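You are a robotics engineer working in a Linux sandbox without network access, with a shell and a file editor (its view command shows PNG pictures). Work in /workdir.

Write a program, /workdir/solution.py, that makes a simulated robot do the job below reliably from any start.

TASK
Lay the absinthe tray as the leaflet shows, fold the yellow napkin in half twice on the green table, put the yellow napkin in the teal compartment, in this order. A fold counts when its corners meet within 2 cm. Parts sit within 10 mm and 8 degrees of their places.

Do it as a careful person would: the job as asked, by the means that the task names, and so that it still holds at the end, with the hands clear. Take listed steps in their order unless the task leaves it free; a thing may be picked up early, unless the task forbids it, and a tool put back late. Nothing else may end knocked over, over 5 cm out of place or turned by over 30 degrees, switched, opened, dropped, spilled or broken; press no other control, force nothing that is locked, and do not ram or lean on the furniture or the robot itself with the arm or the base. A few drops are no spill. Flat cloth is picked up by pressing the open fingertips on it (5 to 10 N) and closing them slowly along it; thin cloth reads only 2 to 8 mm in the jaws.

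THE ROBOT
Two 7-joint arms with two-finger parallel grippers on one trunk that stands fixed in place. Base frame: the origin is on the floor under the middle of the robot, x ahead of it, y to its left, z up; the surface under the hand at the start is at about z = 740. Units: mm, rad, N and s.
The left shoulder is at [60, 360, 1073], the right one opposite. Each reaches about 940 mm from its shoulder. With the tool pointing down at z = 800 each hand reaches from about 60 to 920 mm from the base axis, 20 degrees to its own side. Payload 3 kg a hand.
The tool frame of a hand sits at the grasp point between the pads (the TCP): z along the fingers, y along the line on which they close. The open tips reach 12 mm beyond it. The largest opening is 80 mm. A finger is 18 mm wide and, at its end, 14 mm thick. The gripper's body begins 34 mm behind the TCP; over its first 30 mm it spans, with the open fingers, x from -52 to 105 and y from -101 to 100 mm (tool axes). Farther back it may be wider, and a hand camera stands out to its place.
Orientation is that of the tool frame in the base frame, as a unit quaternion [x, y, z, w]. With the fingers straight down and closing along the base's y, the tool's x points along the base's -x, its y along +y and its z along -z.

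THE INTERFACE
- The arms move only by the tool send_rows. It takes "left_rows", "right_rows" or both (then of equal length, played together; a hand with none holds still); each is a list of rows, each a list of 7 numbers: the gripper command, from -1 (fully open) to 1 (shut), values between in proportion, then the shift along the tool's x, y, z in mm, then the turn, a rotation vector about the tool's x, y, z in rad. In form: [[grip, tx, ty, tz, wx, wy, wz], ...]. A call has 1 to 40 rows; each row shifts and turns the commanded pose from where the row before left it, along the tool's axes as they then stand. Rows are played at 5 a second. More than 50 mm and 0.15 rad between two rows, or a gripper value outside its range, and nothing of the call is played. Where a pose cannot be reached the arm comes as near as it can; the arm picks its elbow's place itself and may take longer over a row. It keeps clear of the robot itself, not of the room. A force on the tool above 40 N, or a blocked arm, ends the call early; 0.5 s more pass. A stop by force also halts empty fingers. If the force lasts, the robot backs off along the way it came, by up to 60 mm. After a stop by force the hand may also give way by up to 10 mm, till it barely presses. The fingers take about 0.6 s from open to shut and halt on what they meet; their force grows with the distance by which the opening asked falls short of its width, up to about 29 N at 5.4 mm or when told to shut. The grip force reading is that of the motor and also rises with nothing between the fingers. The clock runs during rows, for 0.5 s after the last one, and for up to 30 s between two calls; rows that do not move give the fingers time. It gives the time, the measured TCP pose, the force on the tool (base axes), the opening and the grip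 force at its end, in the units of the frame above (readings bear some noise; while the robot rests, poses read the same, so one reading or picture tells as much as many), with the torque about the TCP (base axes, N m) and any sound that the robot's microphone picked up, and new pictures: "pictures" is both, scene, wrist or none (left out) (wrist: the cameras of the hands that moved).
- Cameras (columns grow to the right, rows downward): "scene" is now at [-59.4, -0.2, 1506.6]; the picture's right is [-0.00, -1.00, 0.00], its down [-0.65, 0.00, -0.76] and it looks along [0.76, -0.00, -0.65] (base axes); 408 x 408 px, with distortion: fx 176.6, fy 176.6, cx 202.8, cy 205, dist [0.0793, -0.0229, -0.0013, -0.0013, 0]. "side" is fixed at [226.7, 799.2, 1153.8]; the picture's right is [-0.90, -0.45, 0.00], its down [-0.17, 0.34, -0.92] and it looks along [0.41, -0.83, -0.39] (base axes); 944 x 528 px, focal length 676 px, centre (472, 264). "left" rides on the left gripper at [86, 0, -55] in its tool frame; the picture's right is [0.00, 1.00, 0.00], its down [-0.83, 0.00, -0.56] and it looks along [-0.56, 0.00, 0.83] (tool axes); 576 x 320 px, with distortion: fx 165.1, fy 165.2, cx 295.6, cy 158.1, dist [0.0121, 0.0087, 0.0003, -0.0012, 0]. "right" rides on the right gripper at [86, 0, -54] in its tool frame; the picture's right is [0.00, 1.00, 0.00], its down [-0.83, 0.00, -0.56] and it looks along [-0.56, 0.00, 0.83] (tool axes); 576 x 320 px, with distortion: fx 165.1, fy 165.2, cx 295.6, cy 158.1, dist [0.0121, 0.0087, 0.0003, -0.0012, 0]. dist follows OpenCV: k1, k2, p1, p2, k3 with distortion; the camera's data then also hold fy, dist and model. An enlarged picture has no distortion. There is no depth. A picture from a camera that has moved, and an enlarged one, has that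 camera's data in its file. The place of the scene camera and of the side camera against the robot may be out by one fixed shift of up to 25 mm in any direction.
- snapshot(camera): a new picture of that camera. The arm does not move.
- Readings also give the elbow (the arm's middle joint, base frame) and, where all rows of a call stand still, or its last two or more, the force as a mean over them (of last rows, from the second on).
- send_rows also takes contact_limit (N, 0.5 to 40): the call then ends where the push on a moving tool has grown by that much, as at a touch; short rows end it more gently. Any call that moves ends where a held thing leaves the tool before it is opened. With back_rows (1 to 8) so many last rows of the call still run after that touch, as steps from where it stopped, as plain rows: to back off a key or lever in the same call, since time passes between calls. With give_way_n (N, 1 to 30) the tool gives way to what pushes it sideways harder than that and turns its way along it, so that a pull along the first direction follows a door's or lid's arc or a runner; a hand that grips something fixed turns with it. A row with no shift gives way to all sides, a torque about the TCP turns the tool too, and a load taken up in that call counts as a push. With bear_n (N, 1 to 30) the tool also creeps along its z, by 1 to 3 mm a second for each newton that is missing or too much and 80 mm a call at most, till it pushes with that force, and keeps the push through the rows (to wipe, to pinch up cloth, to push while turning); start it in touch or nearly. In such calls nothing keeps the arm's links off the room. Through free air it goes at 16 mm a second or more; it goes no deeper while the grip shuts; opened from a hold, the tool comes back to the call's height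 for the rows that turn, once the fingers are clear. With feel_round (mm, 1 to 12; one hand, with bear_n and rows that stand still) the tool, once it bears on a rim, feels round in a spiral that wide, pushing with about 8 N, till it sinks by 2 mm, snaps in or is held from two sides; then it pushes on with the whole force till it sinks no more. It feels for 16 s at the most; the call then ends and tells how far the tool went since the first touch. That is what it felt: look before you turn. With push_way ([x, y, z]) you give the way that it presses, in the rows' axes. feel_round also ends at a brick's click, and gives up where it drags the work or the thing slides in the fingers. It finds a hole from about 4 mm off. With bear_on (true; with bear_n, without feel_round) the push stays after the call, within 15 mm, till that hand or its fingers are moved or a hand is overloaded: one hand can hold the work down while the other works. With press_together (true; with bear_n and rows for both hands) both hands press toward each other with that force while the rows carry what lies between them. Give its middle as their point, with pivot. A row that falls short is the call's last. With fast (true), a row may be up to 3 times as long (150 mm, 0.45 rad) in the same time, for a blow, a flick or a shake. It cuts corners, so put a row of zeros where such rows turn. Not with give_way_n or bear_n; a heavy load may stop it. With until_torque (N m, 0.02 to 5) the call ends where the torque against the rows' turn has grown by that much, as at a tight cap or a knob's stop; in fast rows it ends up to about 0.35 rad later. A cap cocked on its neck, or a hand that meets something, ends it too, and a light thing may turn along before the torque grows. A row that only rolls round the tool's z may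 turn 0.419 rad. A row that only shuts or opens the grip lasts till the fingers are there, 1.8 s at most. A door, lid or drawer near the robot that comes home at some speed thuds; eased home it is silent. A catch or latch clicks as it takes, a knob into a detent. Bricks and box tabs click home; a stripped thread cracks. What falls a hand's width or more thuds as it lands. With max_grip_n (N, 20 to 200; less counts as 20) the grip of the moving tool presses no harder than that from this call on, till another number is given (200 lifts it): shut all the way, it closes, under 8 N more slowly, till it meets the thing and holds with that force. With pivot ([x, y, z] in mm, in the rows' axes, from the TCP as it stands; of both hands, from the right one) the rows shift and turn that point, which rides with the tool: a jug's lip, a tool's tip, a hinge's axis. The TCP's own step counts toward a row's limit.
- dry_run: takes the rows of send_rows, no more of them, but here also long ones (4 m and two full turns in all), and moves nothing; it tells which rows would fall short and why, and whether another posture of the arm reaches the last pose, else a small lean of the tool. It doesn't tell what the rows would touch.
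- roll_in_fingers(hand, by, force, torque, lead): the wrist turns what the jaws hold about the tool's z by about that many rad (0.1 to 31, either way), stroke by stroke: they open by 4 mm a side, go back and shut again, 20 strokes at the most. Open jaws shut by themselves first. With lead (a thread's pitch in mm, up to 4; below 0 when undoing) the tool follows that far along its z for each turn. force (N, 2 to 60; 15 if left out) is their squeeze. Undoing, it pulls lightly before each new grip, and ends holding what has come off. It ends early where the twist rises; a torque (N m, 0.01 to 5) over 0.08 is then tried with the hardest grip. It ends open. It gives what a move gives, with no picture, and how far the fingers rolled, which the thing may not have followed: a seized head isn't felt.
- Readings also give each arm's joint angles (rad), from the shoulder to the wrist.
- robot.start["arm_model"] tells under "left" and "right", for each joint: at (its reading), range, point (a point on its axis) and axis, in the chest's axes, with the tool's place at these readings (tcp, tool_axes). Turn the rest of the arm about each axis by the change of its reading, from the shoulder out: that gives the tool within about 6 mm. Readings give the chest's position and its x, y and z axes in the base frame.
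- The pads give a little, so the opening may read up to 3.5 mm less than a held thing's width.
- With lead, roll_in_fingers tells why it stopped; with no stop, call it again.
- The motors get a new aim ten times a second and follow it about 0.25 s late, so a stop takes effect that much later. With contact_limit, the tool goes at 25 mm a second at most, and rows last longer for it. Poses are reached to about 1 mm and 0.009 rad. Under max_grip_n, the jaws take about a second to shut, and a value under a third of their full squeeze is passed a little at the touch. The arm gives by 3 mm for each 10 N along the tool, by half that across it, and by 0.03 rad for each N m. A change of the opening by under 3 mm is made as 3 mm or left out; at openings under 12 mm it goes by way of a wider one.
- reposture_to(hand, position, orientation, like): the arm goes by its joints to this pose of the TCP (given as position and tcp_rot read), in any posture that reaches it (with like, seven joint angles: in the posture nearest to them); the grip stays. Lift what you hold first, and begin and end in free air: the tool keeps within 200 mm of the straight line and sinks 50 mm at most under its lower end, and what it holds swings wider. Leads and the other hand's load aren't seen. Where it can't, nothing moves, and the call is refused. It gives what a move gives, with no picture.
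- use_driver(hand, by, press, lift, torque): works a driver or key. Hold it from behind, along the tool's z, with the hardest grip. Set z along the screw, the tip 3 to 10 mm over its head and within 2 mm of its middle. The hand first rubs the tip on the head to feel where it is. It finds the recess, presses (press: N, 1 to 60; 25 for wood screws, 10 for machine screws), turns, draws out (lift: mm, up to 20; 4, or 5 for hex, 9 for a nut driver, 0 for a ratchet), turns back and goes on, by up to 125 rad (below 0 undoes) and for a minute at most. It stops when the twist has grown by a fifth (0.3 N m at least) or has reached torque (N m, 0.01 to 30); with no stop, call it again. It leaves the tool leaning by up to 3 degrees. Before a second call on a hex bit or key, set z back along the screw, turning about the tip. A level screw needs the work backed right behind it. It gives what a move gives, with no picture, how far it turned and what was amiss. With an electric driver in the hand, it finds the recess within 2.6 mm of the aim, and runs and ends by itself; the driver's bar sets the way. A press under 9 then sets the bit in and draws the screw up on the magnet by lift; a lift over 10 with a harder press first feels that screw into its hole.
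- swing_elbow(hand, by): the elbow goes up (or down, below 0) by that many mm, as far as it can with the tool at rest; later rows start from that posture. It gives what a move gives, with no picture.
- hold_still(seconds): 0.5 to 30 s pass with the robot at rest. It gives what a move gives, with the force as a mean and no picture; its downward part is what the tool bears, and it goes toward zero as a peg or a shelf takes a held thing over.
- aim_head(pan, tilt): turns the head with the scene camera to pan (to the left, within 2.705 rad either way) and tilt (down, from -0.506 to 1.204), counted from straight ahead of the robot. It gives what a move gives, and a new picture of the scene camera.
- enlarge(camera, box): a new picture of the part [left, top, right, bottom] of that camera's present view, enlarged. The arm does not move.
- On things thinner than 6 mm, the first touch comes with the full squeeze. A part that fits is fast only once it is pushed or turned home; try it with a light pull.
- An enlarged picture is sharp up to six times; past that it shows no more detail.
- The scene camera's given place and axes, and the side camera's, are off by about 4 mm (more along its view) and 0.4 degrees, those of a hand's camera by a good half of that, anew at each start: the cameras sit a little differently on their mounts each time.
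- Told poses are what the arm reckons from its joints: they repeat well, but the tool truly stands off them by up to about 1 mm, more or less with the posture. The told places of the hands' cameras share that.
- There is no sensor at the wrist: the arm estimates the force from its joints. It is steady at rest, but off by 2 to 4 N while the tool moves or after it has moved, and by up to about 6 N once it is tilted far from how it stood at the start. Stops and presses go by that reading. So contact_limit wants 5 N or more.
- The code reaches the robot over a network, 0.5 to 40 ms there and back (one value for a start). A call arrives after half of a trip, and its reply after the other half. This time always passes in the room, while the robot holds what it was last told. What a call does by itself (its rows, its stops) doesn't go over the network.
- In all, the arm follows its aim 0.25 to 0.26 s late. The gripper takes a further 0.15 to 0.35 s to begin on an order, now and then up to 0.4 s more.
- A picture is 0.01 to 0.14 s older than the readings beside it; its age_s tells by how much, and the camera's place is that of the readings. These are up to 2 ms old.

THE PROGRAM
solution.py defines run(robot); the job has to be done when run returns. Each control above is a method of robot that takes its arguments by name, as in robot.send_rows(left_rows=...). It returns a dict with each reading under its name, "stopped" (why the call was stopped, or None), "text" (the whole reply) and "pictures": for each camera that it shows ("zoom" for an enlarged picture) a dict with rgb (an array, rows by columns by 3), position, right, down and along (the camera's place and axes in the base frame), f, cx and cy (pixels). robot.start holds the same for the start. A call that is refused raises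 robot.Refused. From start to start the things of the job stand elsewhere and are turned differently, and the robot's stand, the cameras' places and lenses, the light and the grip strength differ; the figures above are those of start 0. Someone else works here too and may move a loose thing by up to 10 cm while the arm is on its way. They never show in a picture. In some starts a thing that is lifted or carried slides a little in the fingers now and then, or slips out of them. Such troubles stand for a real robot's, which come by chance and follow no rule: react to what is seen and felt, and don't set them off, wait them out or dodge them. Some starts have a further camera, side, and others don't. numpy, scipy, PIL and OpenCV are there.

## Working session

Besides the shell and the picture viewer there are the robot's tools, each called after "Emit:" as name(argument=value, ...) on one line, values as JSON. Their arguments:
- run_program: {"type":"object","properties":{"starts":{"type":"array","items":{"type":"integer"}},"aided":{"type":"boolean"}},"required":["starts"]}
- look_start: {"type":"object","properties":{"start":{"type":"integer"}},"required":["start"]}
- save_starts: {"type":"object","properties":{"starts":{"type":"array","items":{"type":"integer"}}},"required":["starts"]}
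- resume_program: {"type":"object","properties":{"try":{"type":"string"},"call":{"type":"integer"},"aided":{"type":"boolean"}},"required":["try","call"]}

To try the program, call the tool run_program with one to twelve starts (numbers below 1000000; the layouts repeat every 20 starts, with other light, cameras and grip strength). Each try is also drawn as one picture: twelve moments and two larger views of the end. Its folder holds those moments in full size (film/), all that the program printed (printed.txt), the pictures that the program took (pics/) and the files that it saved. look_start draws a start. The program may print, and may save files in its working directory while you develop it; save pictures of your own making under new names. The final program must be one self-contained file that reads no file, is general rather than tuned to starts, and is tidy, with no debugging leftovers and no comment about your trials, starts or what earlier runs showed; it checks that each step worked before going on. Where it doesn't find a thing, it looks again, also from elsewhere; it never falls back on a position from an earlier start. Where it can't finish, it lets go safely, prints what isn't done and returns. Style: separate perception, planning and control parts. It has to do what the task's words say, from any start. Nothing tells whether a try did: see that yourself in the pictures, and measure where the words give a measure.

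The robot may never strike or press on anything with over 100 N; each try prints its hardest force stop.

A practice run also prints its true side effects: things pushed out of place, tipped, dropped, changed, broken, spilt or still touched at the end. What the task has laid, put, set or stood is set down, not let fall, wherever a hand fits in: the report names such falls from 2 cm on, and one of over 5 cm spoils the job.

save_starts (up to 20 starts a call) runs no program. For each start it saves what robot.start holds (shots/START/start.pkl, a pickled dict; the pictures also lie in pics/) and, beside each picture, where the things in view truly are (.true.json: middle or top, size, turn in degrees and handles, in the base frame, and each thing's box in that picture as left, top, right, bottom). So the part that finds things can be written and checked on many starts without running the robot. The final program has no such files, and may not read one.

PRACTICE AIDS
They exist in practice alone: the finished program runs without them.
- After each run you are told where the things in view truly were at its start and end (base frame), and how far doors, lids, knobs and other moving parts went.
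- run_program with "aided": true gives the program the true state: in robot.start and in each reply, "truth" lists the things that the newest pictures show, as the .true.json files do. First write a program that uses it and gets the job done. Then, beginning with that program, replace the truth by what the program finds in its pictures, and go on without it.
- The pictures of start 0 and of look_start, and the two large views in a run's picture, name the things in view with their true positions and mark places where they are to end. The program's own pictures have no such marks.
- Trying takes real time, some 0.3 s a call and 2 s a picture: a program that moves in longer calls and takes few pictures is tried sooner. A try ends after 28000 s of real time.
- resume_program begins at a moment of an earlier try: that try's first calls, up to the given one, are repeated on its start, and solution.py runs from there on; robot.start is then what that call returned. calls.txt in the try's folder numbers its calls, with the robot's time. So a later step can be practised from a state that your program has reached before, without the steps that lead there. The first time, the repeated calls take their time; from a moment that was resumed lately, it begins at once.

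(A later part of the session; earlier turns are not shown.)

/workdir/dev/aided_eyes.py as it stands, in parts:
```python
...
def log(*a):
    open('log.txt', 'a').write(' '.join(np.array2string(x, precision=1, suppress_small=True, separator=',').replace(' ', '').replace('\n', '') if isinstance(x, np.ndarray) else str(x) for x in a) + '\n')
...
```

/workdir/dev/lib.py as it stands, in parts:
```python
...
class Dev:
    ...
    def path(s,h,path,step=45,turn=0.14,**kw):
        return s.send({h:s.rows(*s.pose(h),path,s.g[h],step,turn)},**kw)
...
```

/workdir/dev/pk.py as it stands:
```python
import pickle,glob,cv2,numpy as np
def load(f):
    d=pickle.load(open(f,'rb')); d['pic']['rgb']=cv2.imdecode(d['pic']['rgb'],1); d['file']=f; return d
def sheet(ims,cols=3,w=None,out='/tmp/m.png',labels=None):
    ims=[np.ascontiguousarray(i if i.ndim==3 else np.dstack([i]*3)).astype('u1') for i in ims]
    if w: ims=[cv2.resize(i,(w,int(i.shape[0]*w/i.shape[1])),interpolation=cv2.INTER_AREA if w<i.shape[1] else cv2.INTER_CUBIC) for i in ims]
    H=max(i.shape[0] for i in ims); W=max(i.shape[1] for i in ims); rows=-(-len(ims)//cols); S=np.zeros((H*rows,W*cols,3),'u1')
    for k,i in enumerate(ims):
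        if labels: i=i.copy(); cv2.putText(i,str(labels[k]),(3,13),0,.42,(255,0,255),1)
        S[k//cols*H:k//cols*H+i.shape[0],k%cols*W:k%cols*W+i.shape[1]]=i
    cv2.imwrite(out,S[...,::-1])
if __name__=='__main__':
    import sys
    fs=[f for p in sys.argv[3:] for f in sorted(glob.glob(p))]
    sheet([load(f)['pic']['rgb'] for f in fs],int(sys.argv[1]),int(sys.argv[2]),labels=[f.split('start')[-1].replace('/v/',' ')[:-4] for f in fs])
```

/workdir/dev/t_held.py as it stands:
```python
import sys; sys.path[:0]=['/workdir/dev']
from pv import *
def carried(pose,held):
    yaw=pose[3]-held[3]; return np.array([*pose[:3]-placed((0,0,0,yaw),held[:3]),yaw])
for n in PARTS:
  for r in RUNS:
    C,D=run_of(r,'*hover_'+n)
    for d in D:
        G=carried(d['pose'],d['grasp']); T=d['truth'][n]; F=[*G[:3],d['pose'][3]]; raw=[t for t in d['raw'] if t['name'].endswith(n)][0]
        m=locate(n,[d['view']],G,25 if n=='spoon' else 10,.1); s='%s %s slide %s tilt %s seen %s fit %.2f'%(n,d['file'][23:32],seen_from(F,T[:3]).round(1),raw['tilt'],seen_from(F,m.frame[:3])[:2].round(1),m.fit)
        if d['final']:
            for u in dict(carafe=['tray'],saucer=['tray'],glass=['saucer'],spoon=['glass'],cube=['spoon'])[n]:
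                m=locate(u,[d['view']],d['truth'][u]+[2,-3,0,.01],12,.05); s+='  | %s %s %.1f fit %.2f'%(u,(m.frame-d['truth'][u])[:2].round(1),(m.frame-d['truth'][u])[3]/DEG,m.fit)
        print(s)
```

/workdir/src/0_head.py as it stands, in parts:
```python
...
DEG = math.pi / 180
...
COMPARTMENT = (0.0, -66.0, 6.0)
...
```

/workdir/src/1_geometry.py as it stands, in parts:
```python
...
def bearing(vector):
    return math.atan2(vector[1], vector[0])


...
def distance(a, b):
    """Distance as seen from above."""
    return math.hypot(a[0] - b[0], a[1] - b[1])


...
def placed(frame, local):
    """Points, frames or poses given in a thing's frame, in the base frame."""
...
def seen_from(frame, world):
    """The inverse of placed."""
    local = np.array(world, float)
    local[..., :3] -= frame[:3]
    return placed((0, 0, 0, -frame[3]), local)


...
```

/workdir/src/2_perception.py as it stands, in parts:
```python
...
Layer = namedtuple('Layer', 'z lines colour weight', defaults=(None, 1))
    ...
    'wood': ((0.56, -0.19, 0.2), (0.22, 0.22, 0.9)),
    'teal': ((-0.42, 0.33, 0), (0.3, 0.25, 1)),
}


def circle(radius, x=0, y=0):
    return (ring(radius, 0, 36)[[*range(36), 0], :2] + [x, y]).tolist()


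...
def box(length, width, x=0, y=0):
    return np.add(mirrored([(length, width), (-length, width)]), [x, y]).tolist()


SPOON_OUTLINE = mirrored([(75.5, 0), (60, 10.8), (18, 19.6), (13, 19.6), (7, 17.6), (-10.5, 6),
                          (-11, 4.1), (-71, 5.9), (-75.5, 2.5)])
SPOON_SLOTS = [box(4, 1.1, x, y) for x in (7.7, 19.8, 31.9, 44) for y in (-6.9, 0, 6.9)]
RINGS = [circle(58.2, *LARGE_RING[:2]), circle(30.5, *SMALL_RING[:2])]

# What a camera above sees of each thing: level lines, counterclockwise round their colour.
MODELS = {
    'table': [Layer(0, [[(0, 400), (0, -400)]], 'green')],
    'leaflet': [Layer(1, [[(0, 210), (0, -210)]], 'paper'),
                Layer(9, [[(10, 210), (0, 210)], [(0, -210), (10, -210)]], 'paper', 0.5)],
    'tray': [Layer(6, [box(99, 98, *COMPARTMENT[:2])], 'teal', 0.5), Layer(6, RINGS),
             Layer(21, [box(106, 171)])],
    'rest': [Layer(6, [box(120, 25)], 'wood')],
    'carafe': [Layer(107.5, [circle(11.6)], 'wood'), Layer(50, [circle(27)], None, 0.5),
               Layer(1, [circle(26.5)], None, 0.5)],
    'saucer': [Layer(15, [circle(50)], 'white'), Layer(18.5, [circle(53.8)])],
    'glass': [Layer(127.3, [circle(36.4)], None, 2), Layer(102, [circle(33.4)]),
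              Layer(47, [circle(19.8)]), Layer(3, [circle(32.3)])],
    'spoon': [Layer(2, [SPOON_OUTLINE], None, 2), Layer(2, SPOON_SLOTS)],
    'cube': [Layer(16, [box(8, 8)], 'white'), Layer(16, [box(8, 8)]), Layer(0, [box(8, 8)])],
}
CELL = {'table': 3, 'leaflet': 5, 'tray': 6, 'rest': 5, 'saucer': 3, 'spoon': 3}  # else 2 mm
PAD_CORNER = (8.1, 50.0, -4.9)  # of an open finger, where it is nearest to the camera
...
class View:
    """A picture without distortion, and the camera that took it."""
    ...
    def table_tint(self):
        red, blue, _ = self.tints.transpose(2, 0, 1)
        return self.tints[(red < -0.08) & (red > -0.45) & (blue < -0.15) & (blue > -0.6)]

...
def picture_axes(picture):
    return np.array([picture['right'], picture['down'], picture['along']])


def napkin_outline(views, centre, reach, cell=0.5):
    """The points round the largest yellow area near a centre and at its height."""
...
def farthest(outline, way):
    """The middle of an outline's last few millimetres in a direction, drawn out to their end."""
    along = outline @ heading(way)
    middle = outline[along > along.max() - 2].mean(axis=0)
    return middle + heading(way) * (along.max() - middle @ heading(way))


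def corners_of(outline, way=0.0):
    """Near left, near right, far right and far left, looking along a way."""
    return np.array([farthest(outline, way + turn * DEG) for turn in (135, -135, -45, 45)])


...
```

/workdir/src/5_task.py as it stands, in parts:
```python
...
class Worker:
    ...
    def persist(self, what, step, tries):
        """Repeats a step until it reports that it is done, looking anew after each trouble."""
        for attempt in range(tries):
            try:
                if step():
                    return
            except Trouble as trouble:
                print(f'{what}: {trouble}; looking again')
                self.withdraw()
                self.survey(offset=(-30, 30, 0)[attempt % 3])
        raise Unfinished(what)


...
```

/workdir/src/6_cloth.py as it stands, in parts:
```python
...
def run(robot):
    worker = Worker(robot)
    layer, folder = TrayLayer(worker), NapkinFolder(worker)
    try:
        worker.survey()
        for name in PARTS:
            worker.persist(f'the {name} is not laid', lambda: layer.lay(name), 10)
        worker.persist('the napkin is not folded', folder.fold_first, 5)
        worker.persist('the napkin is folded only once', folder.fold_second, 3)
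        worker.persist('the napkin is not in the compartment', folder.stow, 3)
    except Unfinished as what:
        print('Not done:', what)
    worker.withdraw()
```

View /tmp/m.png

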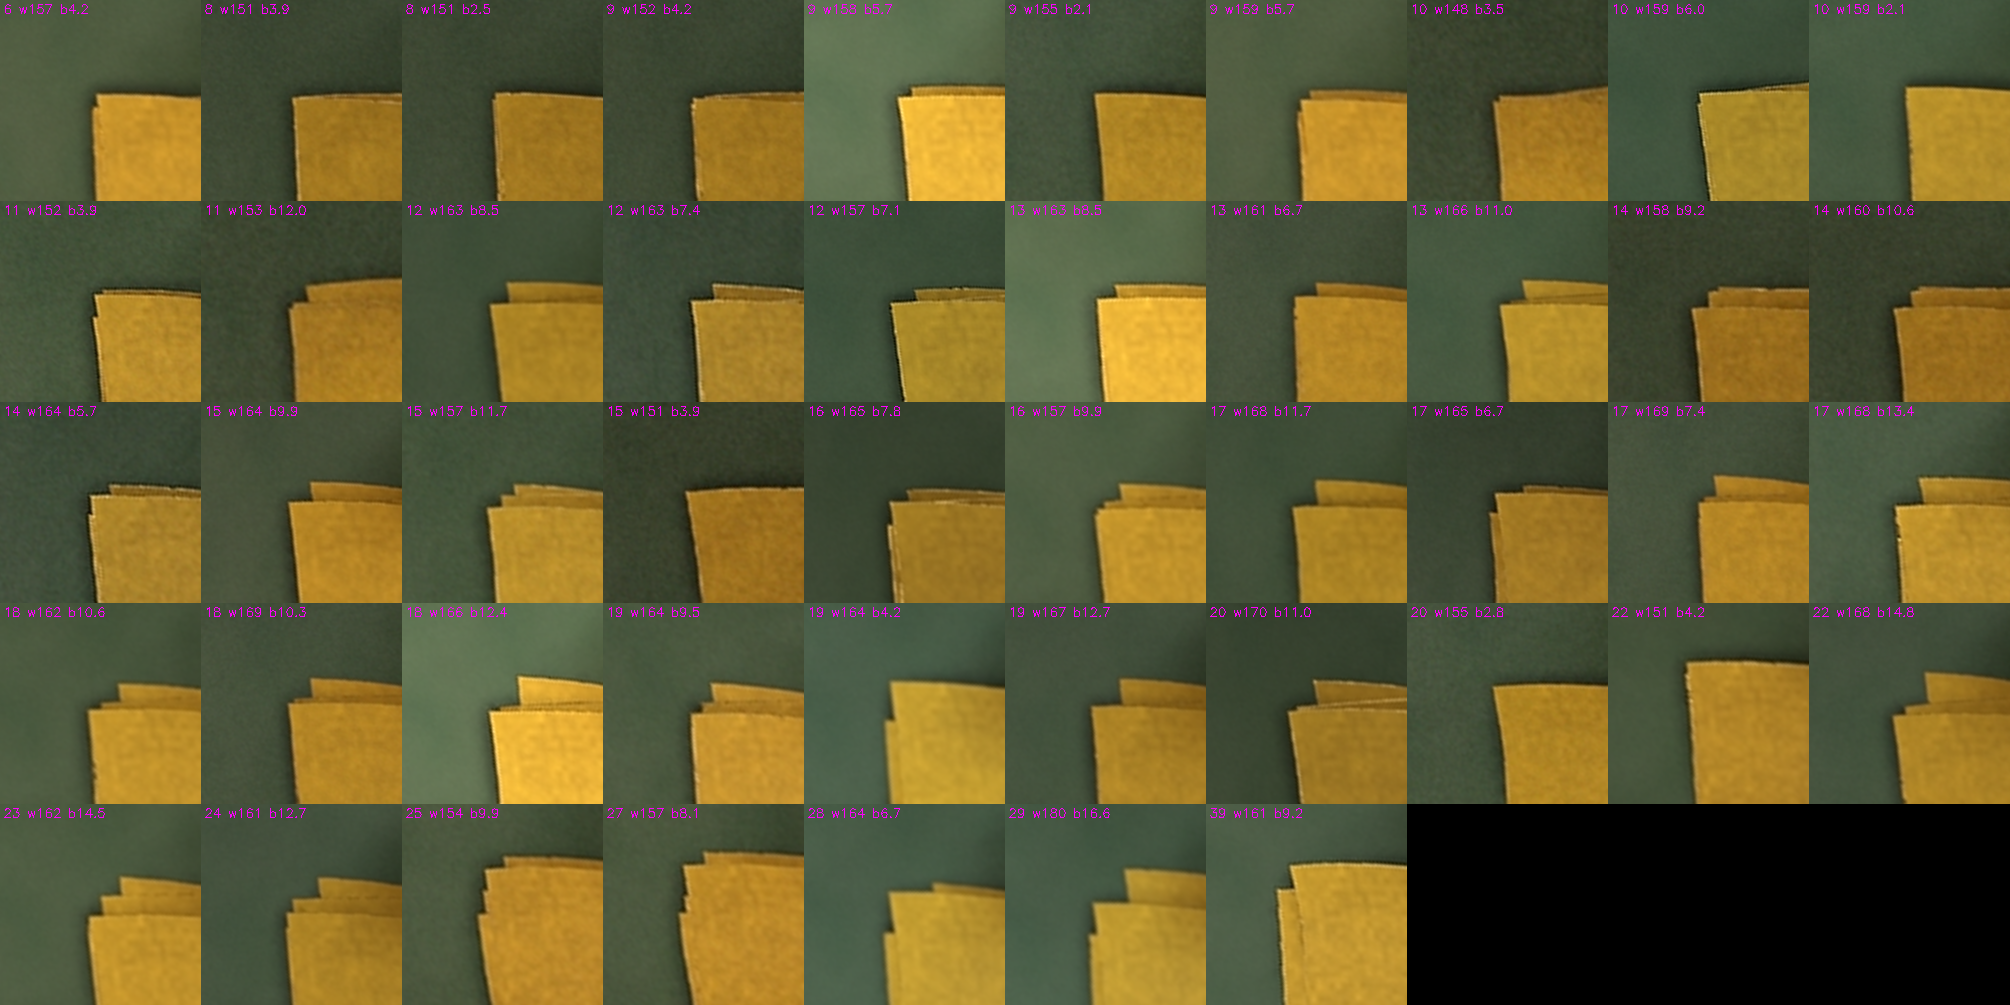

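```bash
cd /workdir && cat > dev/t_head2.py <<'E'
import sys,re; sys.path[:0]=['/workdir/dev']
from pv import *
R=[]
def hv(d,place=None,tint=None):
    v=View(d['pic'],d['pic']['position'] if place is None else d['pic']['position']+place,picture_axes(d['pic'])); v.tints-=np.median(v.table_tint(),axis=0) if tint is None else tint; return v
for r in sorted(glob.glob('/workdir/runs/06[24]*')):
    D=[load(f) for f in sorted(glob.glob(r+'/v/*.pkl'))]; d=[d for d in D if d['tag']=='strip'][0]; T=d['truth']['napkin']
    c=T[0]+T[3]-T[1]-T[2]; F=np.array([*T.mean(0)[:2],741,bearing(c)-math.pi/2]); v=hv(d); O=napkin_outline([v],placed(F,(75,0,1)),250); K=corners_of(O,F[3]); L=seen_from(F,T)
    k=(L[:,1].max()-L[:,1].min()-2.5)/distance(K[0],K[1]); shift=F[:3]+(v.place-K[:2].mean(0))*k-v.place
    m=re.findall(r'LANE F \S+ \[(\S+),(\S+)\]',open(r+'/log.txt').read())
    if len(m)<2: continue
    end=np.array([*map(float,m[1]),742,45*DEG]); n=0
    for d in D:
        if d['tag'][:3]=='lay':
            T=seen_from(end,d['truth']['napkin']); O=seen_from(end,napkin_outline([hv(d,shift)],placed(end,(-90,0,0)),170)); n+=1
            R.append(dict(tag=d['tag'],run=r[-3:],n=n,T=T,O=O,file=d['file'],shift=shift,end=end))
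pickle.dump(R,open('/tmp/R.pkl','wb'))
E
python3 dev/t_head2.py; cat > /tmp/t.py <<'E'
import sys,re; sys.path[:0]=['/workdir/dev']
from pv import *
R=pickle.load(open('/tmp/R.pkl','rb'))
for tag in ('lay_0_3','lay_25_3','lay_30_slow','lay_45_3','lay_65_3'):
  print(tag)
  for d in R:
    if d['tag']!=tag: continue
    T,O=d['T'],d['O']; S=max(np.linalg.norm(a-b) for a in T for b in T); E=O[O[:,0]<O[:,0].min()+45]; Lf=E[E[:,1]>20]; Rt=E[E[:,1]<-20]
    A,B=farthest(Lf,113*DEG),farthest(Lf,165*DEG); Q=farthest(Rt,247*DEG); Q2=farthest(Rt,205*DEG)
    print(d['run'],d['n'],'S %2.0f'%S,'AB %4.1f'%distance(A,B),'W %.0f'%distance(A,Q),'A',A[:2].round(),'Q',Q[:2].round(),'QQ %2.0f'%distance(Q,Q2),T[[0,3,2,1],:2].round().astype(int).tolist())
E
python3 /tmp/t.py | sed 's/\. */ /g;s/, /,/g' | cut -c1-130 | head -90
```

```text
lay_0_3
300 1 S 15 AB 16 2 W 151 A [-122 75 ] Q [-114 -76 ] QQ  8 [[-120,69],[-125,56],[-131,59],[-132,62]]
301 1 S 17 AB 19 9 W 158 A [-117 74 ] Q [-119 -85 ] QQ  7 [[-118,74],[-124,66],[-129,62],[-131,63]]
304 5 S 15 AB  6 8 W 162 A [-128 66 ] Q [-114 -96 ] QQ  7 [[-119,61],[-127,65],[-132,54],[-131,67]]
304 6 S 13 AB  5 7 W 162 A [-128 65 ] Q [-113 -97 ] QQ  7 [[-123,62],[-128,66],[-132,53],[-132,66]]
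305 2 S 17 AB 21 7 W 160 A [-119 76 ] Q [-125 -84 ] QQ  6 [[-120,76],[-124,69],[-130,62],[-132,66]]
308 2 S 20 AB 18 0 W 169 A [-121 69 ] Q [-119 -100 ] QQ  9 [[-120,71],[-128,60],[-129,53],[-132,60]]
319 3 S 32 AB 13 0 W 160 A [-131 60 ] Q [-115 -99 ] QQ 15 [[-120,54],[-127,28],[-136,52],[-132,59]]
319 6 S 28 AB 25 9 W 167 A [-121 68 ] Q [-116 -99 ] QQ 13 [[-120,68],[-132,42],[-136,52],[-131,62]]
320 1 S 26 AB 23 3 W 131 A [-124 75 ] Q [-126 -56 ] QQ  7 [[-121,66],[-130,49],[-134,43],[-132,56]]
321 4 S  8 AB  7 1 W 152 A [-128 69 ] Q [-128 -83 ] QQ  4 [[-125,70],[-127,68],[-130,65],[-133,68]]
324 5 S 17 AB 15 0 W 162 A [-122 68 ] Q [-117 -93 ] QQ  7 [[-120,69],[-126,66],[-132,57],[-132,62]]
325 3 S 20 AB 18 3 W 166 A [-120 73 ] Q [-119 -93 ] QQ  9 [[-120,74],[-126,66],[-129,56],[-132,64]]
328 4 S 17 AB 16 4 W 164 A [-121 74 ] Q [-121 -90 ] QQ  9 [[-121,74],[-127,66],[-130,59],[-132,66]]
339 5 S 18 AB 17 5 W 160 A [-116 73 ] Q [-123 -87 ] QQ  4 [[-118,73],[-127,66],[-131,60],[-132,64]]
lay_25_3
300 2 S 10 AB  3 4 W 150 A [-132 72 ] Q [-118 -77 ] QQ  9 [[-123,64],[-126,58],[-130,62],[-130,66]]
301 2 S 14 AB 17 2 W 161 A [-117 71 ] Q [-119 -89 ] QQ  9 [[-120,71],[-126,64],[-129,62],[-130,65]]
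304 1 S 28 AB 26 3 W 173 A [-110 78 ] Q [-113 -95 ] QQ  6 [[-112,78],[-128,57],[-130,57],[-129,67]]
305 3 S 14 AB 14 5 W 157 A [-122 72 ] Q [-124 -86 ] QQ  5 [[-122,72],[-124,71],[-131,62],[-133,65]]
308 3 S 20 AB 17 5 W 169 A [-123 70 ] Q [-119 -99 ] QQ  8 [[-122,71],[-128,60],[-132,54],[-132,62]]
319 4 S 30 AB 13 5 W 159 A [-131 58 ] Q [-115 -100 ] QQ 15 [[-120,54],[-127,28],[-136,49],[-132,58]]
320 2 S 27 AB  8 7 W 149 A [-131 75 ] Q [-116 -73 ] QQ 17 [[-123,68],[-132,52],[-134,44],[-133,64]]
321 5 S  7 AB  5 2 W 151 A [-129 65 ] Q [-126 -86 ] QQ  4 [[-125,64],[-129,64],[-130,62],[-132,65]]
321 6 S  9 AB  7 4 W 152 A [-127 68 ] Q [-127 -84 ] QQ  4 [[-122,64],[-125,69],[-129,64],[-131,67]]
324 1 S 12 AB 10 3 W 152 A [-125 65 ] Q [-117 -88 ] QQ  9 [[-122,66],[-126,59],[-130,61],[-134,62]]
325 4 S 24 AB 19 2 W 169 A [-121 74 ] Q [-120 -95 ] QQ  9 [[-121,74],[-127,65],[-134,54],[-132,67]]
328 5 S 18 AB 16 4 W 165 A [-119 73 ] Q [-121 -92 ] QQ  7 [[-120,73],[-126,66],[-130,58],[-132,65]]
339 1 S 13 AB 17 0 W 162 A [-119 73 ] Q [-117 -89 ] QQ  9 [[-123,71],[-128,63],[-131,62],[-133,62]]
lay_30_slow
341 2 S  9 AB  8 3 W 160 A [-129 67 ] Q [-122 -92 ] QQ  9 [[-127,69],[-129,60],[-132,62],[-134,65]]
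345 5 S 10 AB  6 6 W 158 A [-128 59 ] Q [-120 -98 ] QQ  5 [[-124,60],[-129,51],[-131,53],[-132,58]]
348 2 S 15 AB 10 4 W 156 A [-123 67 ] Q [-123 -89 ] QQ  7 [[-118,70],[-126,64],[-130,61],[-132,64]]
364 3 S 16 AB 19 5 W 157 A [-114 74 ] Q [-124 -83 ] QQ  4 [[-116,75],[-123,69],[-127,63],[-129,66]]
365 3 S 11 AB  6 3 W 148 A [-127 67 ] Q [-122 -81 ] QQ  7 [[-127,66],[-128,63],[-132,57],[-132,66]]
368 4 S 19 AB 16 5 W 164 A [-123 70 ] Q [-120 -94 ] QQ  7 [[-123,72],[-129,63],[-132,56],[-133,64]]
379 1 S 12 AB  8 5 W 159 A [-125 65 ] Q [-116 -94 ] QQ 12 [[-122,67],[-129,58],[-131,59],[-133,64]]
381 4 S 18 AB 17 0 W 169 A [-120 74 ] Q [-119 -95 ] QQ  7 [[-121,73],[-127,65],[-129,57],[-130,64]]
384 1 S 13 AB 13 9 W 161 A [-123 66 ] Q [-115 -95 ] QQ 13 [[-125,67],[-129,55],[-133,58],[-134,63]]
399 6 S 10 AB  6 3 W 145 A [-129 63 ] Q [-126 -82 ] QQ  4 [[-124,57],[-124,63],[-130,64],[-133,62]]
401 6 S 12 AB  8 6 W 152 A [-126 64 ] Q [-123 -88 ] QQ  4 [[-121,64],[-127,64],[-130,57],[-128,63]]
lay_45_3
300 3 S  9 AB  3 7 W 152 A [-134 70 ] Q [-124 -81 ] QQ 10 [[-125,63],[-129,58],[-132,62],[-132,66]]
301 3 S  8 AB  4 8 W 150 A [-127 66 ] Q [-127 -84 ] QQ  4 [[-123,62],[-127,61],[-130,64],[-130,66]]
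304 2 S 29 AB 26 5 W 180 A [-113 83 ] Q [-110 -96 ] QQ 12 [[-115,83],[-127,66],[-129,58],[-127,71]]
305 4 S 14 AB 14 3 W 156 A [-121 72 ] Q [-124 -84 ] QQ  4 [[-119,72],[-123,71],[-128,63],[-131,66]]
308 4 S 16 AB 13 2 W 164 A [-124 68 ] Q [-119 -97 ] QQ  8 [[-123,69],[-127,63],[-131,56],[-130,65]]
319 5 S 39 AB 15 9 W 159 A [-131 60 ] Q [-116 -98 ] QQ 16 [[-120,49],[-126,21],[-136,50],[-132,60]]
320 3 S 25 AB 14 8 W 148 A [-129 75 ] Q [-120 -72 ] QQ 12 [[-124,67],[-133,55],[-135,45],[-132,63]]
321 1 S 20 AB  4 0 W 152 A [-130 62 ] Q [-122 -90 ] QQ  5 [[-124,53],[-126,42],[-130,59],[-132,62]]
324 2 S 14 AB 13 4 W 155 A [-121 67 ] Q [-120 -88 ] QQ  4 [[-121,67],[-127,62],[-131,57],[-131,62]]
325 5 S 23 AB 17 8 W 167 A [-120 70 ] Q [-119 -96 ] QQ 12 [[-121,71],[-127,62],[-133,52],[-132,65]]
328 1 S 12 AB 12 3 W 158 A [-121 68 ] Q [-120 -90 ] QQ  8 [[-121,69],[-128,59],[-129,60],[-131,63]]
339 2 S 13 AB 15 5 W 161 A [-120 73 ] Q [-119 -88 ] QQ  8 [[-123,71],[-129,62],[-132,61],[-132,64]]
lay_65_3
300 4 S 22 AB  3 5 W 148 A [-133 68 ] Q [-122 -80 ] QQ  7 [[-121,45],[-124,45],[-131,59],[-132,64]]
301 4 S  9 AB  6 1 W 150 A [-126 65 ] Q [-125 -86 ] QQ  4 [[-122,66],[-127,62],[-129,63],[-131,64]]
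304 3 S 28 AB  3 9 W 161 A [-129 68 ] Q [-117 -93 ] QQ  9 [[-113,72],[-129,62],[-133,52],[-131,69]]
305 5 S 15 AB 15 5 W 160 A [-119 72 ] Q [-122 -87 ] QQ  6 [[-119,72],[-124,68],[-129,62],[-131,66]]
305 6 S 16 AB 18 5 W 159 A [-119 74 ] Q [-124 -85 ] QQ  3 [[-120,74],[-124,69],[-129,62],[-131,66]]
308 5 S 16 AB  9 0 W 163 A [-127 64 ] Q [-117 -98 ] QQ  9 [[-124,67],[-128,62],[-132,54],[-132,63]]
308 6 S 11 AB  4 8 W 161 A [-130 62 ] Q [-116 -99 ] QQ  8 [[-124,63],[-127,61],[-130,54],[-131,63]]
319 1 S 53 AB 14 7 W 158 A [-129 62 ] Q [-116 -96 ] QQ 15 [[-115,36],[-120,11],[-136,54],[-130,62]]
320 4 S 25 AB 16 6 W 146 A [-130 74 ] Q [-121 -72 ] QQ 12 [[-122,66],[-132,55],[-134,45],[-131,64]]
320 6 S 27 AB 26 7 W 153 A [-118 88 ] Q [-124 -64 ] QQ 10 [[-114,80],[-122,71],[-128,57],[-124,74]]
321 2 S 17 AB  4 9 W 154 A [-130 63 ] Q [-121 -91 ] QQ  5 [[-124,54],[-127,47],[-131,59],[-132,63]]
324 3 S 11 AB  5 6 W 153 A [-129 60 ] Q [-118 -93 ] QQ  7 [[-122,60],[-129,61],[-132,57],[-133,59]]
324 6 S 10 AB  4 8 W 156 A [-130 58 ] Q [-112 -97 ] QQ  7 [[-124,53],[-129,57],[-132,54],[-132,59]]
325 1 S 17 AB  8 2 W 163 A [-128 66 ] Q [-115 -96 ] QQ 16 [[-118,69],[-128,56],[-132,58],[-130,66]]
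325 6 S 19 AB  9 6 W 162 A [-126 69 ] Q [-119 -93 ] QQ 12 [[-121,71],[-126,64],[-132,56],[-130,69]]
328 2 S 14 AB 14 0 W 158 A [-123 69 ] Q [-120 -89 ] QQ  7 [[-123,69],[-129,59],[-132,58],[-131,66]]
328 6 S 17 AB 15 6 W 162 A [-119 71 ] Q [-121 -91 ] QQ  6 [[-120,72],[-128,64],[-130,58],[-131,66]]
339 3 S  9 AB  5 6 W 155 A [-125 68 ] Q [-121 -87 ] QQ  7 [[-124,67],[-129,59],[-129,63],[-131,66]]
339 6 S  9 AB  9 2 W 154 A [-124 66 ] Q [-123 -88 ] QQ  5 [[-124,66],[-129,62],[-131,60],[-132,64]]
```

```bash
cd /workdir && cat > /tmp/t.py <<'E'
import sys,re; sys.path[:0]=['/workdir/dev']
from pv import *
def L(d):
    T=d['truth']['napkin']; c=np.array([t for t in d['raw'] if t['name'].endswith('napkin')][0]['centre']); return seen_from([*T.mean(0),bearing(c-T.mean(0))+45*DEG],T)[[0,3,2,1],:2],max(np.linalg.norm(a-b) for a in T for b in T)
A=[]
for r in sorted(glob.glob('/workdir/runs/06[24]*')):
    D=[pickle.load(open(f,'rb')) for f in sorted(glob.glob(r+'/v/*.pkl'))]
    tags=[d['tag'] for d in D]
    if 'free' not in tags or 'down' not in tags: continue
    a=L(D[tags.index('free')]); o=L(D[tags.index('over')]); i=tags.index('down'); b=L(D[i]); c=L(D[i+1])
    print(r[-3:],tags[i+1],*['%2.0f %s'%(x[1],x[0].round().astype(int).tolist()) for x in (a,o,b,c)],sep=' | ')
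    if tags[i+1]=='rel2': A.append([a[0],o[0],b[0],c[0]])
A=np.array(A); print(A.mean(0).reshape(4,8)); print((A[:,1:]-A[:,:1]).std(0).reshape(3,8))
E
python3 /tmp/t.py | sed 's/, /,/g;s/\],\[/ /g'; grep -n "crease_pinches" -A3 src/3b_cloth_planning.py | head; grep -n "(3, " runs/064*/solution.py | head -2
```

```text
301 | rel0 |  8 [[4,-3 1,1 -2,0 -3,2]] |  8 [[4,-2 0,1 -1,0 -3,1]] | 13 [[3,2 1,1 -2,-1 -3,-2]] |  9 [[2,6 -1,-2 -1,-2 -1,-2]]
304 | rel0 | 13 [[6,0 1,4 -4,-9 -3,5]] | 13 [[6,0 1,4 -4,-8 -3,4]] | 13 [[1,4 0,1 -4,-6 2,2]] | 21 [[4,8 -2,3 -4,-12 1,1]]
305 | rel1 | 16 [[7,7 2,2 -3,-6 -5,-2]] | 16 [[7,6 2,1 -4,-6 -6,-2]] | 17 [[6,8 1,1 -5,-5 -2,-4]] | 20 [[5,10 -1,1 -4,-7 0,-4]]
308 | rel0 | 11 [[4,3 1,0 -3,-6 -3,3]] | 11 [[4,3 1,0 -3,-6 -3,3]] | 12 [[3,4 0,1 -5,-4 1,-2]] | 15 [[4,7 0,1 -1,-7 -2,-1]]
319 | rel2 | 28 [[11,11 -3,-14 -7,-3 -1,5]] | 29 [[11,11 -3,-14 -7,-3 -1,6]] | 27 [[11,9 -10,-6 -4,-4 3,1]] | 27 [[10,13 -4,-9 -6,-4 0,0]]
320 | rel2 | 29 [[9,10 0,0 -7,-14 -2,3]] | 27 [[9,10 0,0 -7,-13 -2,3]] | 24 [[8,9 -2,1 -10,-5 4,-5]] | 26 [[7,11 -3,2 -4,-12 0,-1]]
321 | rel1 |  8 [[4,-1 1,2 -2,-2 -3,1]] |  8 [[4,1 2,1 -2,-2 -4,0]] | 14 [[2,3 1,2 -2,-2 -1,-3]] |  8 [[2,4 0,2 -1,-3 -1,-2]]
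324 | rel2 | 11 [[6,-4 0,1 -3,-1 -3,3]] | 12 [[6,-3 1,0 -3,-1 -3,4]] | 19 [[2,3 -1,0 -2,-2 2,0]] |  9 [[6,2 0,0 -2,-2 -3,0]]
325 | rel0 | 20 [[7,6 1,-1 -6,-9 -3,4]] | 20 [[7,6 1,-1 -6,-9 -2,4]] | 17 [[3,8 -2,1 -6,-6 5,-3]] | 21 [[5,9 -2,-1 -4,-9 1,1]]
328 | rel2 | 17 [[7,6 0,-1 -4,-7 -3,1]] | 18 [[8,7 0,-1 -4,-7 -3,0]] | 15 [[2,9 -1,-1 -3,-6 1,-2]] | 16 [[4,7 -3,0 -2,-8 1,0]]
339 | rel1 | 10 [[6,3 -1,0 -3,-2 -3,0]] |  9 [[5,3 0,-1 -2,-2 -2,1]] |  8 [[1,4 -1,-2 -1,-2 1,0]] | 12 [[2,8 -2,-1 -1,-3 1,-4]]
341 | rel2 | 18 [[7,10 1,0 -2,-6 -6,-3]] | 18 [[7,10 1,0 -1,-6 -6,-4]] | 18 [[5,10 -1,0 -3,-5 -2,-6]] | 22 [[3,14 -1,0 0,-8 -2,-7]]
345 | rel2 | 17 [[7,9 0,-4 -3,-5 -4,0]] | 17 [[7,8 0,-4 -3,-5 -4,0]] | 18 [[9,8 -2,0 -4,-3 -3,-5]] | 24 [[8,14 -3,-2 -3,-7 -2,-6]]
348 | rel2 | 19 [[8,8 1,3 -4,-6 -5,-5]] | 19 [[9,8 1,3 -4,-6 -6,-4]] | 18 [[6,8 1,1 -5,-5 -3,-4]] | 19 [[6,10 0,2 -4,-6 -2,-6]]
364 | rel2 | 15 [[7,7 1,0 -4,-4 -4,-3]] | 15 [[7,7 1,0 -4,-4 -4,-3]] | 15 [[4,9 -1,-1 -3,-5 -1,-4]] | 18 [[4,11 -1,0 -3,-5 0,-5]]
365 | rel2 | 13 [[5,6 1,-2 -3,-5 -3,2]] | 13 [[4,6 1,-2 -3,-5 -2,2]] | 15 [[3,9 -2,-1 -3,-4 2,-3]] | 17 [[3,10 0,-1 -1,-7 -2,-2]]
368 | rel2 | 20 [[8,9 0,1 -3,-8 -4,-2]] | 19 [[7,9 1,0 -3,-8 -4,-2]] | 17 [[7,6 1,1 -5,-4 -4,-4]] | 21 [[7,12 -1,2 -3,-7 -3,-6]]
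379 | rel2 |  9 [[4,3 1,0 -2,-4 -2,1]] |  9 [[4,3 0,-1 -2,-4 -2,1]] | 13 [[6,5 0,0 -4,-2 -2,-3]] | 16 [[5,9 0,1 -3,-5 -2,-5]]
381 | rel2 | 20 [[7,8 0,1 -4,-8 -3,-1]] | 19 [[6,8 0,1 -3,-8 -3,-1]] | 19 [[4,10 -1,-2 -4,-7 1,-2]] | 19 [[4,10 -3,1 -3,-8 2,-4]]
384 | rel2 |  9 [[3,4 3,0 -1,-4 -4,-1]] | 10 [[3,4 3,1 -1,-3 -5,-1]] | 13 [[4,6 1,2 -3,-3 -2,-4]] | 20 [[2,12 1,1 -2,-7 -2,-5]]
399 | rel2 | 10 [[3,-5 4,1 -2,2 -5,1]] | 11 [[3,-4 4,1 -2,2 -6,1]] | 22 [[1,2 1,2 -2,-2 -1,-2]] | 10 [[5,-1 0,1 -4,-1 -1,1]]
401 | rel2 | 11 [[5,2 0,3 -3,-5 -3,0]] | 11 [[5,2 0,2 -4,-5 -2,1]] | 13 [[3,6 0,1 -4,-5 1,-2]] | 16 [[3,8 -1,2 -3,-6 1,-4]]
[[ 6.34  5.59  0.62 -0.71 -3.48 -5.11 -3.47  0.22]
 [ 6.35  5.65  0.67 -0.82 -3.45 -5.07 -3.57  0.24]
 [ 5.2   7.29 -1.06 -0.19 -3.84 -4.06 -0.3  -3.05]
 [ 5.25  9.5  -1.08 -0.07 -3.01 -6.14 -1.16 -3.29]]
[[0.46 0.34 0.35 0.27 0.33 0.29 0.31 0.35]
 [1.98 2.62 1.75 2.29 1.38 2.55 1.66 2.02]
 [1.6  2.18 0.89 1.42 1.16 1.32 1.47 1.63]]
61:    def crease_pinches(strip):
62-        """The hands across a strip, whose frame lies mid on its open edges, x to the crease."""
63-        return {'left': wound('left', placed(strip, (3, -1, 0, 0, 15 * DEG, 0))),
64-                'right': wound('right', placed(strip, (128, -1, 0, math.pi, 15 * DEG, 0)))}
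--
94:            pinches = {hand: [pose] for hand, pose in self.crease_pinches(strip).items()}
95-            return (self.hand_cost(pinches, 60)
96-                    + self.cloth_cost(placed(end, lattice(range(-200, 26, 25), (-155, 155), (-8,)))))
97-        return self.lane(204, TABLE + 13, self.FIRST_WAY, self.FIRST_LAYING, holds, postures, cost_of)
runs/064_start341/solution.py:115:    return turns.as_matrix().reshape(angles.shape[:-1] + (3, 3))
runs/064_start341/solution.py:671:        return {'left': wound('left', placed(strip, (3, -1, 0, 0, 15 * DEG, 0))),
```

```bash
cd /workdir && for r in runs/05[059]*/; do [ -f $r/log.txt ] || continue; p=$(grep -h "looking again\|Not done" $r/printed.txt 2>/dev/null| sed 's/; looking again//;s/the //g;s/ is not laid//' | cut -c1-50 | sort | uniq -c | tr -s ' ' | tr '\n' '|'); m=$(grep -h MOVED $r/log.txt | cut -c9-70 | tr '\n' '|'); d=$(grep "^find" $r/log.txt | python3 -c "
import sys,re,json
o=[]
for l in sys.stdin:
    m=re.match(r'find (\w+) (\w+) (\d+) (\S+) d (\S+)',l)
    if m:
        d=[float(x) for x in m[5][1:-1].split(',')]
        if (d[0]**2+d[1]**2)**.5>8 or abs(d[3])>8: o.append('%s/%s %s'%(m[2],m[3],[round(x) for x in d]))
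print(*o)"); echo "${r:5:12} $p ## $m ## $d"; done | cut -c1-420
```

```text
059_start241  2 saucer: stopped in row 4 (right hand): held thing | 1 saucer: stopped in row 7 (right hand): held thing | ##  ## 
059_start242  1 glass: left hand fell short| 1 spoon: stopped in row 15 (left hand): held thing l| ## glass [847.,490.,740.,-3.1] [525.,-302.,751.,2.7]|spoon [596.,458.,758.,-0.1] [576.,137.,741.,0.6]| ## glass/150 [-4, 65, 0, 0] glass/300 [-1, 11, 0, 0]
059_start243  1 glass: stopped in row 3 (right hand): held thing l| 1 saucer: right hand fell short| 1 spoon: stopped in row 10 (right hand): held thing | 1 spoon: stopped in row 11 (left hand): held thing l| ## glass [671.,218.,740.,1.2] [676.,221.,740.,1.2]|spoon [580.,422.,758.,0.1] [582.,166.,740.,-1.]|spoon [582.,166.,740.,-1.] [542.,-26.,741.,-2.]| ## 
059_start245  1 Not done: napkin is folded only once| 1 napkin is folded only once: left hand fell short| 1 napkin is folded only once: right hand fell short| ##  ## 
059_start246  1 Not done: glass| 10 glass: right hand fell short| ##  ## 
059_start247  1 napkin is folded only once: stopped in row 1 (left| 1 napkin is folded only once: stopped in row 2 (left| ##  ## 
059_start249  1 Not done: glass| 10 glass: right hand fell short| ##  ## 
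059_start250  1 saucer: stopped in row 6 (right hand): held thing | ##  ## 
059_start251  1 saucer: right hand fell short| ##  ## 
059_start252  1 Not done: saucer| 1 carafe: right hand fell short| 10 saucer: right hand fell short| ## saucer [345.,202.,740.,-1.6] [457.,-152.,740.,-1.1]| ## 
059_start257  1 Not done: napkin is not in compartment| 1 napkin is folded only once: stopped in row 2 (left| 3 napkin is not in compartment: right hand fell shor| ##  ## spoon/200 [-92, -14, -138, 15]
059_start259  1 Not done: napkin is not in compartment| 3 napkin is not in compartment: right hand fell shor| 1 saucer: stopped in row 4 (right hand): held thing | 1 saucer: stopped in row 5 (right hand): held thing | ##  ## 
```

```bash
cd /workdir && python3 - <<'E'
s=open('src/2_perception.py').read()
s=s.replace("""    'teal': ((-0.42, 0.33, 0), (0.3, 0.25, 1)),
""","""    'teal': ((-0.42, 0.33, 0), (0.3, 0.25, 1)),
    'steel': ((0.25, 0.15, 0.4), (0.3, 0.22, 2.5)),
""")
s=s.replace("SPOON_SLOTS = [box(4, 1.1, x, y) for x in (7.7, 19.8, 31.9, 44) for y in (-6.9, 0, 6.9)]\n","")
a=s.index("MODELS = {"); b=s.index("CELL = ")
s=s[:a]+"""MODELS = {
    'table': [Layer(0, [[(-8.7, 400), (-8.7, -400)]], 'green')],
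    'leaflet': [Layer(1, [[(0, 210), (0, -210)]], 'paper'),
                Layer(9, [[(10, 210), (0, 210)], [(0, -210), (10, -210)]], 'paper', 0.5)],
    'tray': [Layer(6, [box(99, 98, *COMPARTMENT[:2])], 'teal', 0.5), Layer(6, RINGS),
             Layer(21, [box(106, 171)])],
    'rest': [Layer(6, [box(120, 25)], 'wood')],
    'saucer': [Layer(15, [circle(50)], 'white'), Layer(18.5, [circle(53.8)])],
    'carafe': [Layer(107.5, [circle(11.6)], 'wood'), Layer(50, [circle(27)], None, 0.5),
               Layer(1, [circle(26.5)], None, 0.5)],
    'spoon': [Layer(2, [SPOON_OUTLINE], 'steel')],
    'cube': [Layer(16, [box(8, 8)], 'white'), Layer(16, [box(8, 8)]), Layer(0, [box(8, 8)])],
    'glass': [Layer(127.3, [circle(36.4)], None, 2), Layer(102, [circle(33.4)]),
              Layer(47, [circle(19.8)]), Layer(3, [circle(32.3)])],
}
"""+s[b:]
open('src/2_perception.py','w').write(s)
E
python3 dev/t_find.py spoon cube; python3 dev/t_held.py | cut -c1-150 | grep -v "^glass" | sed 's/  */ /g'
```

```text
spoon 300 16 fit min 0.51 med 0.92 false max 0.24 err [0.03 0.09 0.21] sd [0.81 0.61 0.26] max [1.45 1.13 0.55] t 0.07
spoon 150 16 fit min 0.45 med 0.81 false max 0.16 err [-0.02  0.1   0.2 ] sd [0.7  0.43 0.26] max [1.59 1.05 0.78] t 0.06
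spoon 200 13 fit min 0.40 med 0.50 false max 0.28 err [ 0.06 -0.03 -0.01] sd [0.9  0.38 0.27] max [1.48 0.79 0.55] t 0.06
cube 300 10 fit min 0.67 med 0.77 false max 0.30 err [ 0.09 -0.36  0.18] sd [0.51 0.57 0.49] max [1.03 1.75 0.83] t 0.07
cube 150 10 fit min 0.69 med 0.77 false max 0.16 err [-0.32 -0.36  0.1 ] sd [0.62 0.56 0.45] max [1.26 1.46 0.94] t 0.04
cube 200 10 fit min 0.42 med 0.53 false max 0.35 err [-0.24 -0.3  -0.08] sd [0.7  0.58 0.72] max [1.59 1.2  1.5 ] t 0.05
    BAD [  0.26   0.26 -62.86 -12.12   8.04   0.05] start243/v/061_find_cube.pkl
    BAD [  0.27   0.27 -49.44 -14.78  41.76   0.04] start257/v/041_find_cube.pkl
carafe 241/v/009 slide [ 0.1 0.3 -0.9] tilt 0 seen [-1.8 0.2] fit 0.30
carafe 241/v/014 slide [-0.5 0.9 0.7] tilt 1 seen [ 1.1 -0.1] fit 0.40 | tray [0.5 0. ] -0.4 fit 0.64
carafe 242/v/009 slide [-3.3 -2.1 -7.1] tilt 2 seen [ 5.3 -8.8] fit 0.09 | tray [ 1.4 -2. ] 0.2 fit 0.63
carafe 243/v/009 slide [ 1.1 -0.6 1.4] tilt 0 seen [-13.8 1. ] fit 0.19 | tray [2.7 0.5] -0.0 fit 0.61
carafe 245/v/009 slide [-0.1 -0.1 -0.8] tilt 0 seen [-1.3 0. ] fit 0.40
carafe 245/v/014 slide [-0.6 1. -0.3] tilt 1 seen [0.1 0.2] fit 0.41 | tray [-0.9 -0.7] -0.8 fit 0.47
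carafe 246/v/009 slide [-0.2 1.4 -1.2] tilt 0 seen [-2. 0.1] fit 0.32 | tray [ 0.3 -1.7] -0.5 fit 0.59
carafe 247/v/009 slide [-1.8 -1. -3.3] tilt 1 seen [-2.8 -0.4] fit 0.14 | tray [-1.3 0.2] -0.2 fit 0.36
carafe 249/v/009 slide [ 1.3 0.3 -0.8] tilt 2 seen [-1.3 -0.1] fit 0.39 | tray [1.5 1.1] -0.2 fit 0.60
carafe 250/v/009 slide [-0.6 -0.1 -0.5] tilt 1 seen [-0.2 -0.2] fit 0.52 | tray [-0.5 -1.7] 0.3 fit 0.52
carafe 251/v/009 slide [ 0.5 -0.1 0.3] tilt 1 seen [ 4.7 -0.1] fit 0.43
carafe 251/v/014 slide [-0.3 0.4 0.6] tilt 1 seen [1.7 0.6] fit 0.13 | tray [2.2 1.2] -0.9 fit 0.35
carafe 252/v/015 slide [ 1.4 0.4 -0.7] tilt 0 seen [0. 0.2] fit 0.34 | tray [-0.4 -2.4] -0.7 fit 0.48
carafe 257/v/009 slide [ 0.1 -0.2 0.3] tilt 0 seen [ 1.4 -0. ] fit 0.50 | tray [ 1.6 -2.1] -0.4 fit 0.57
carafe 259/v/009 slide [-0.2 -0.2 -0.8] tilt 0 seen [-0.9 -0.1] fit 0.40
carafe 259/v/014 slide [-0.7 0.1 -0.1] tilt 0 seen [-0.3 -0. ] fit 0.49 | tray [-0.7 0.3] -0.8 fit 0.50
saucer 241/v/043 slide [ 0.6 0.7 -10.2] tilt 15 seen [ 1. -0.2] fit 0.15 | tray [1.9 0.5] -0.5 fit 0.38
saucer 242/v/014 slide [ 1.8 1.4 -11.2] tilt 16 seen [-7.7 8.6] fit 0.22 | tray [-0.8 0.1] 0.5 fit 0.49
saucer 243/v/020 slide [-0.1 0.7 -2.8] tilt 14 seen [ 1.9 -4.4] fit 0.14 | tray [0.6 0.4] 0.7 fit 0.36
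saucer 245/v/019 slide [-0.1 0.1 -1.2] tilt 13 seen [ 1.6 -20.1] fit 0.23 | tray [-1.5 -0.1] -0.7 fit 0.30
saucer 246/v/014 slide [ 0.1 2. -1.9] tilt 15 seen [-2.4 3.4] fit 0.16 | tray [0.3 0.7] 0.0 fit 0.37
saucer 247/v/014 slide [ 0.1 1.2 -8.7] tilt 16 seen [-6.8 9.4] fit 0.19 | tray [-2.6 0.9] 0.1 fit 0.28
saucer 249/v/014 slide [ 1.1 1. -7.2] tilt 16 seen [ -2.2 -18. ] fit 0.23 | tray [ 4.3 -1.6] -1.2 fit 0.34
saucer 250/v/022 slide [ 0.4 1. -8.9] tilt 16 seen [ -0.4 -17.4] fit 0.27 | tray [-0.1 -1.7] 0.4 fit 0.33
saucer 251/v/025 slide [ 0.4 0.4 -2.2] tilt 15 seen [-4.5 4.6] fit 0.23 | tray [ 0.3 -0.9] 0.2 fit 0.35
saucer 257/v/014 slide [-0.4 -0. -8.7] tilt 16 seen [-7.6 8.8] fit 0.17 | tray [1.2 3. ] 1.3 fit 0.44
saucer 259/v/035 slide [ -0.9 0.1 -10.6] tilt 16 seen [-6. 8.3] fit 0.21 | tray [-1.9 0.2] -0.3 fit 0.33
spoon 241/v/053 slide [-0.4 0.4 3.2] tilt 0 seen [7.3 0.7] fit 0.49
spoon 241/v/058 slide [-0.9 0.9 -1.7] tilt 0 seen [-1.8 0.5] fit 0.40 | glass [ 0.8 -0. ] 0.6 fit 0.15
spoon 242/v/042 slide [ 1.2 0.1 -18. ] tilt 8 seen [-3.6 0.7] fit 0.33 | glass [-0.9 10.4] 0.6 fit 0.16
spoon 243/v/054 slide [-0.2 -0.3 -1. ] tilt 0 seen [-0.1 0.1] fit 0.35 | glass [ 0.5 -0.5] 0.6 fit 0.18
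spoon 245/v/029 slide [-0.1 0.2 0.3] tilt 0 seen [-0.3 -0.3] fit 0.34 | glass [-8.7 9.1] 0.6 fit 0.11
spoon 247/v/024 slide [-1.7 -0.7 -9.3] tilt 4 seen [-24.3 -2.1] fit 0.20 | glass [0.8 2.4] 0.6 fit 0.12
spoon 250/v/037 slide [ 1.1 -0. 0. ] tilt 0 seen [0.1 0.6] fit 0.34 | glass [ 0.9 -0.4] 0.6 fit 0.18
spoon 251/v/040 slide [-0.4 0.5 0.2] tilt 2 seen [1.4 0.9] fit 0.60
spoon 251/v/045 slide [ 1. -0.1 -12.1] tilt 5 seen [-1.2 0.5] fit 0.32 | glass [0.2 0.3] 0.6 fit 0.19
spoon 257/v/024 slide [-0. -0.8 3.1] tilt 0 seen [9. 0.4] fit 0.40
spoon 257/v/029 slide [21.3 0.3 -3.2] tilt 4 seen [22.2 1.6] fit 0.33 | glass [ 0.5 -0.4] 0.6 fit 0.21
spoon 257/v/034 slide [ 0.8 -0.4 0.2] tilt 0 seen [-33.2 14. ] fit 0.14 | glass [-0.1 -0.6] 0.6 fit 0.21
spoon 259/v/045 slide [-0.8 0.1 0.3] tilt 0 seen [-38.2 13.1] fit 0.14 | glass [-1.8 0.5] 0.6 fit 0.19
cube 241/v/063 slide [-0. -0.1 -0.2] tilt 0 seen [0.3 3.3] fit 0.13
cube 241/v/068 slide [ 0.2 -0. -0.7] tilt 0 seen [-0.8 -2.4] fit 0.15 | spoon [-0.2 0. ] 0.3 fit 0.35
cube 242/v/047 slide [-0.2 -0.3 -1.1] tilt 0 seen [-1.1 4. ] fit 0.12 | spoon [1.5 0.3] 1.0 fit 0.38
cube 243/v/059 slide [-0.1 -0.4 -0.9] tilt 0 seen [-2. -3.4] fit 0.19 | spoon [ 0.2 -0.5] 0.4 fit 0.48
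cube 245/v/034 slide [-0.8 -0.3 0.1] tilt 0 seen [-9.3 -2. ] fit 0.15 | spoon [0.9 0.2] -0.2 fit 0.30
cube 247/v/029 slide [0.1 1.1 0.4] tilt 1 seen [-1.6 3.8] fit 0.18 | spoon [ 0.7 -1. ] 0.8 fit 0.58
cube 250/v/042 slide [1.1 1.4 1.1] tilt 0 seen [1.6 3.5] fit 0.28 | spoon [ 1.3 -2.4] -0.4 fit 0.47
cube 251/v/050 slide [0.4 0. 0.1] tilt 0 seen [-5.8 -3.1] fit 0.18 | spoon [-0.3 -0.5] -0.2 fit 0.33
cube 257/v/039 slide [0.1 0. 0.1] tilt 0 seen [ 4. -4.2] fit 0.11 | spoon [ 1.2 -0.5] 1.8 fit 0.36
cube 259/v/050 slide [-0.5 0.3 -0.6] tilt 0 seen [-3.2 6.4] fit 0.06 | spoon [-0.3 0.2] 0.2 fit 0.41
```

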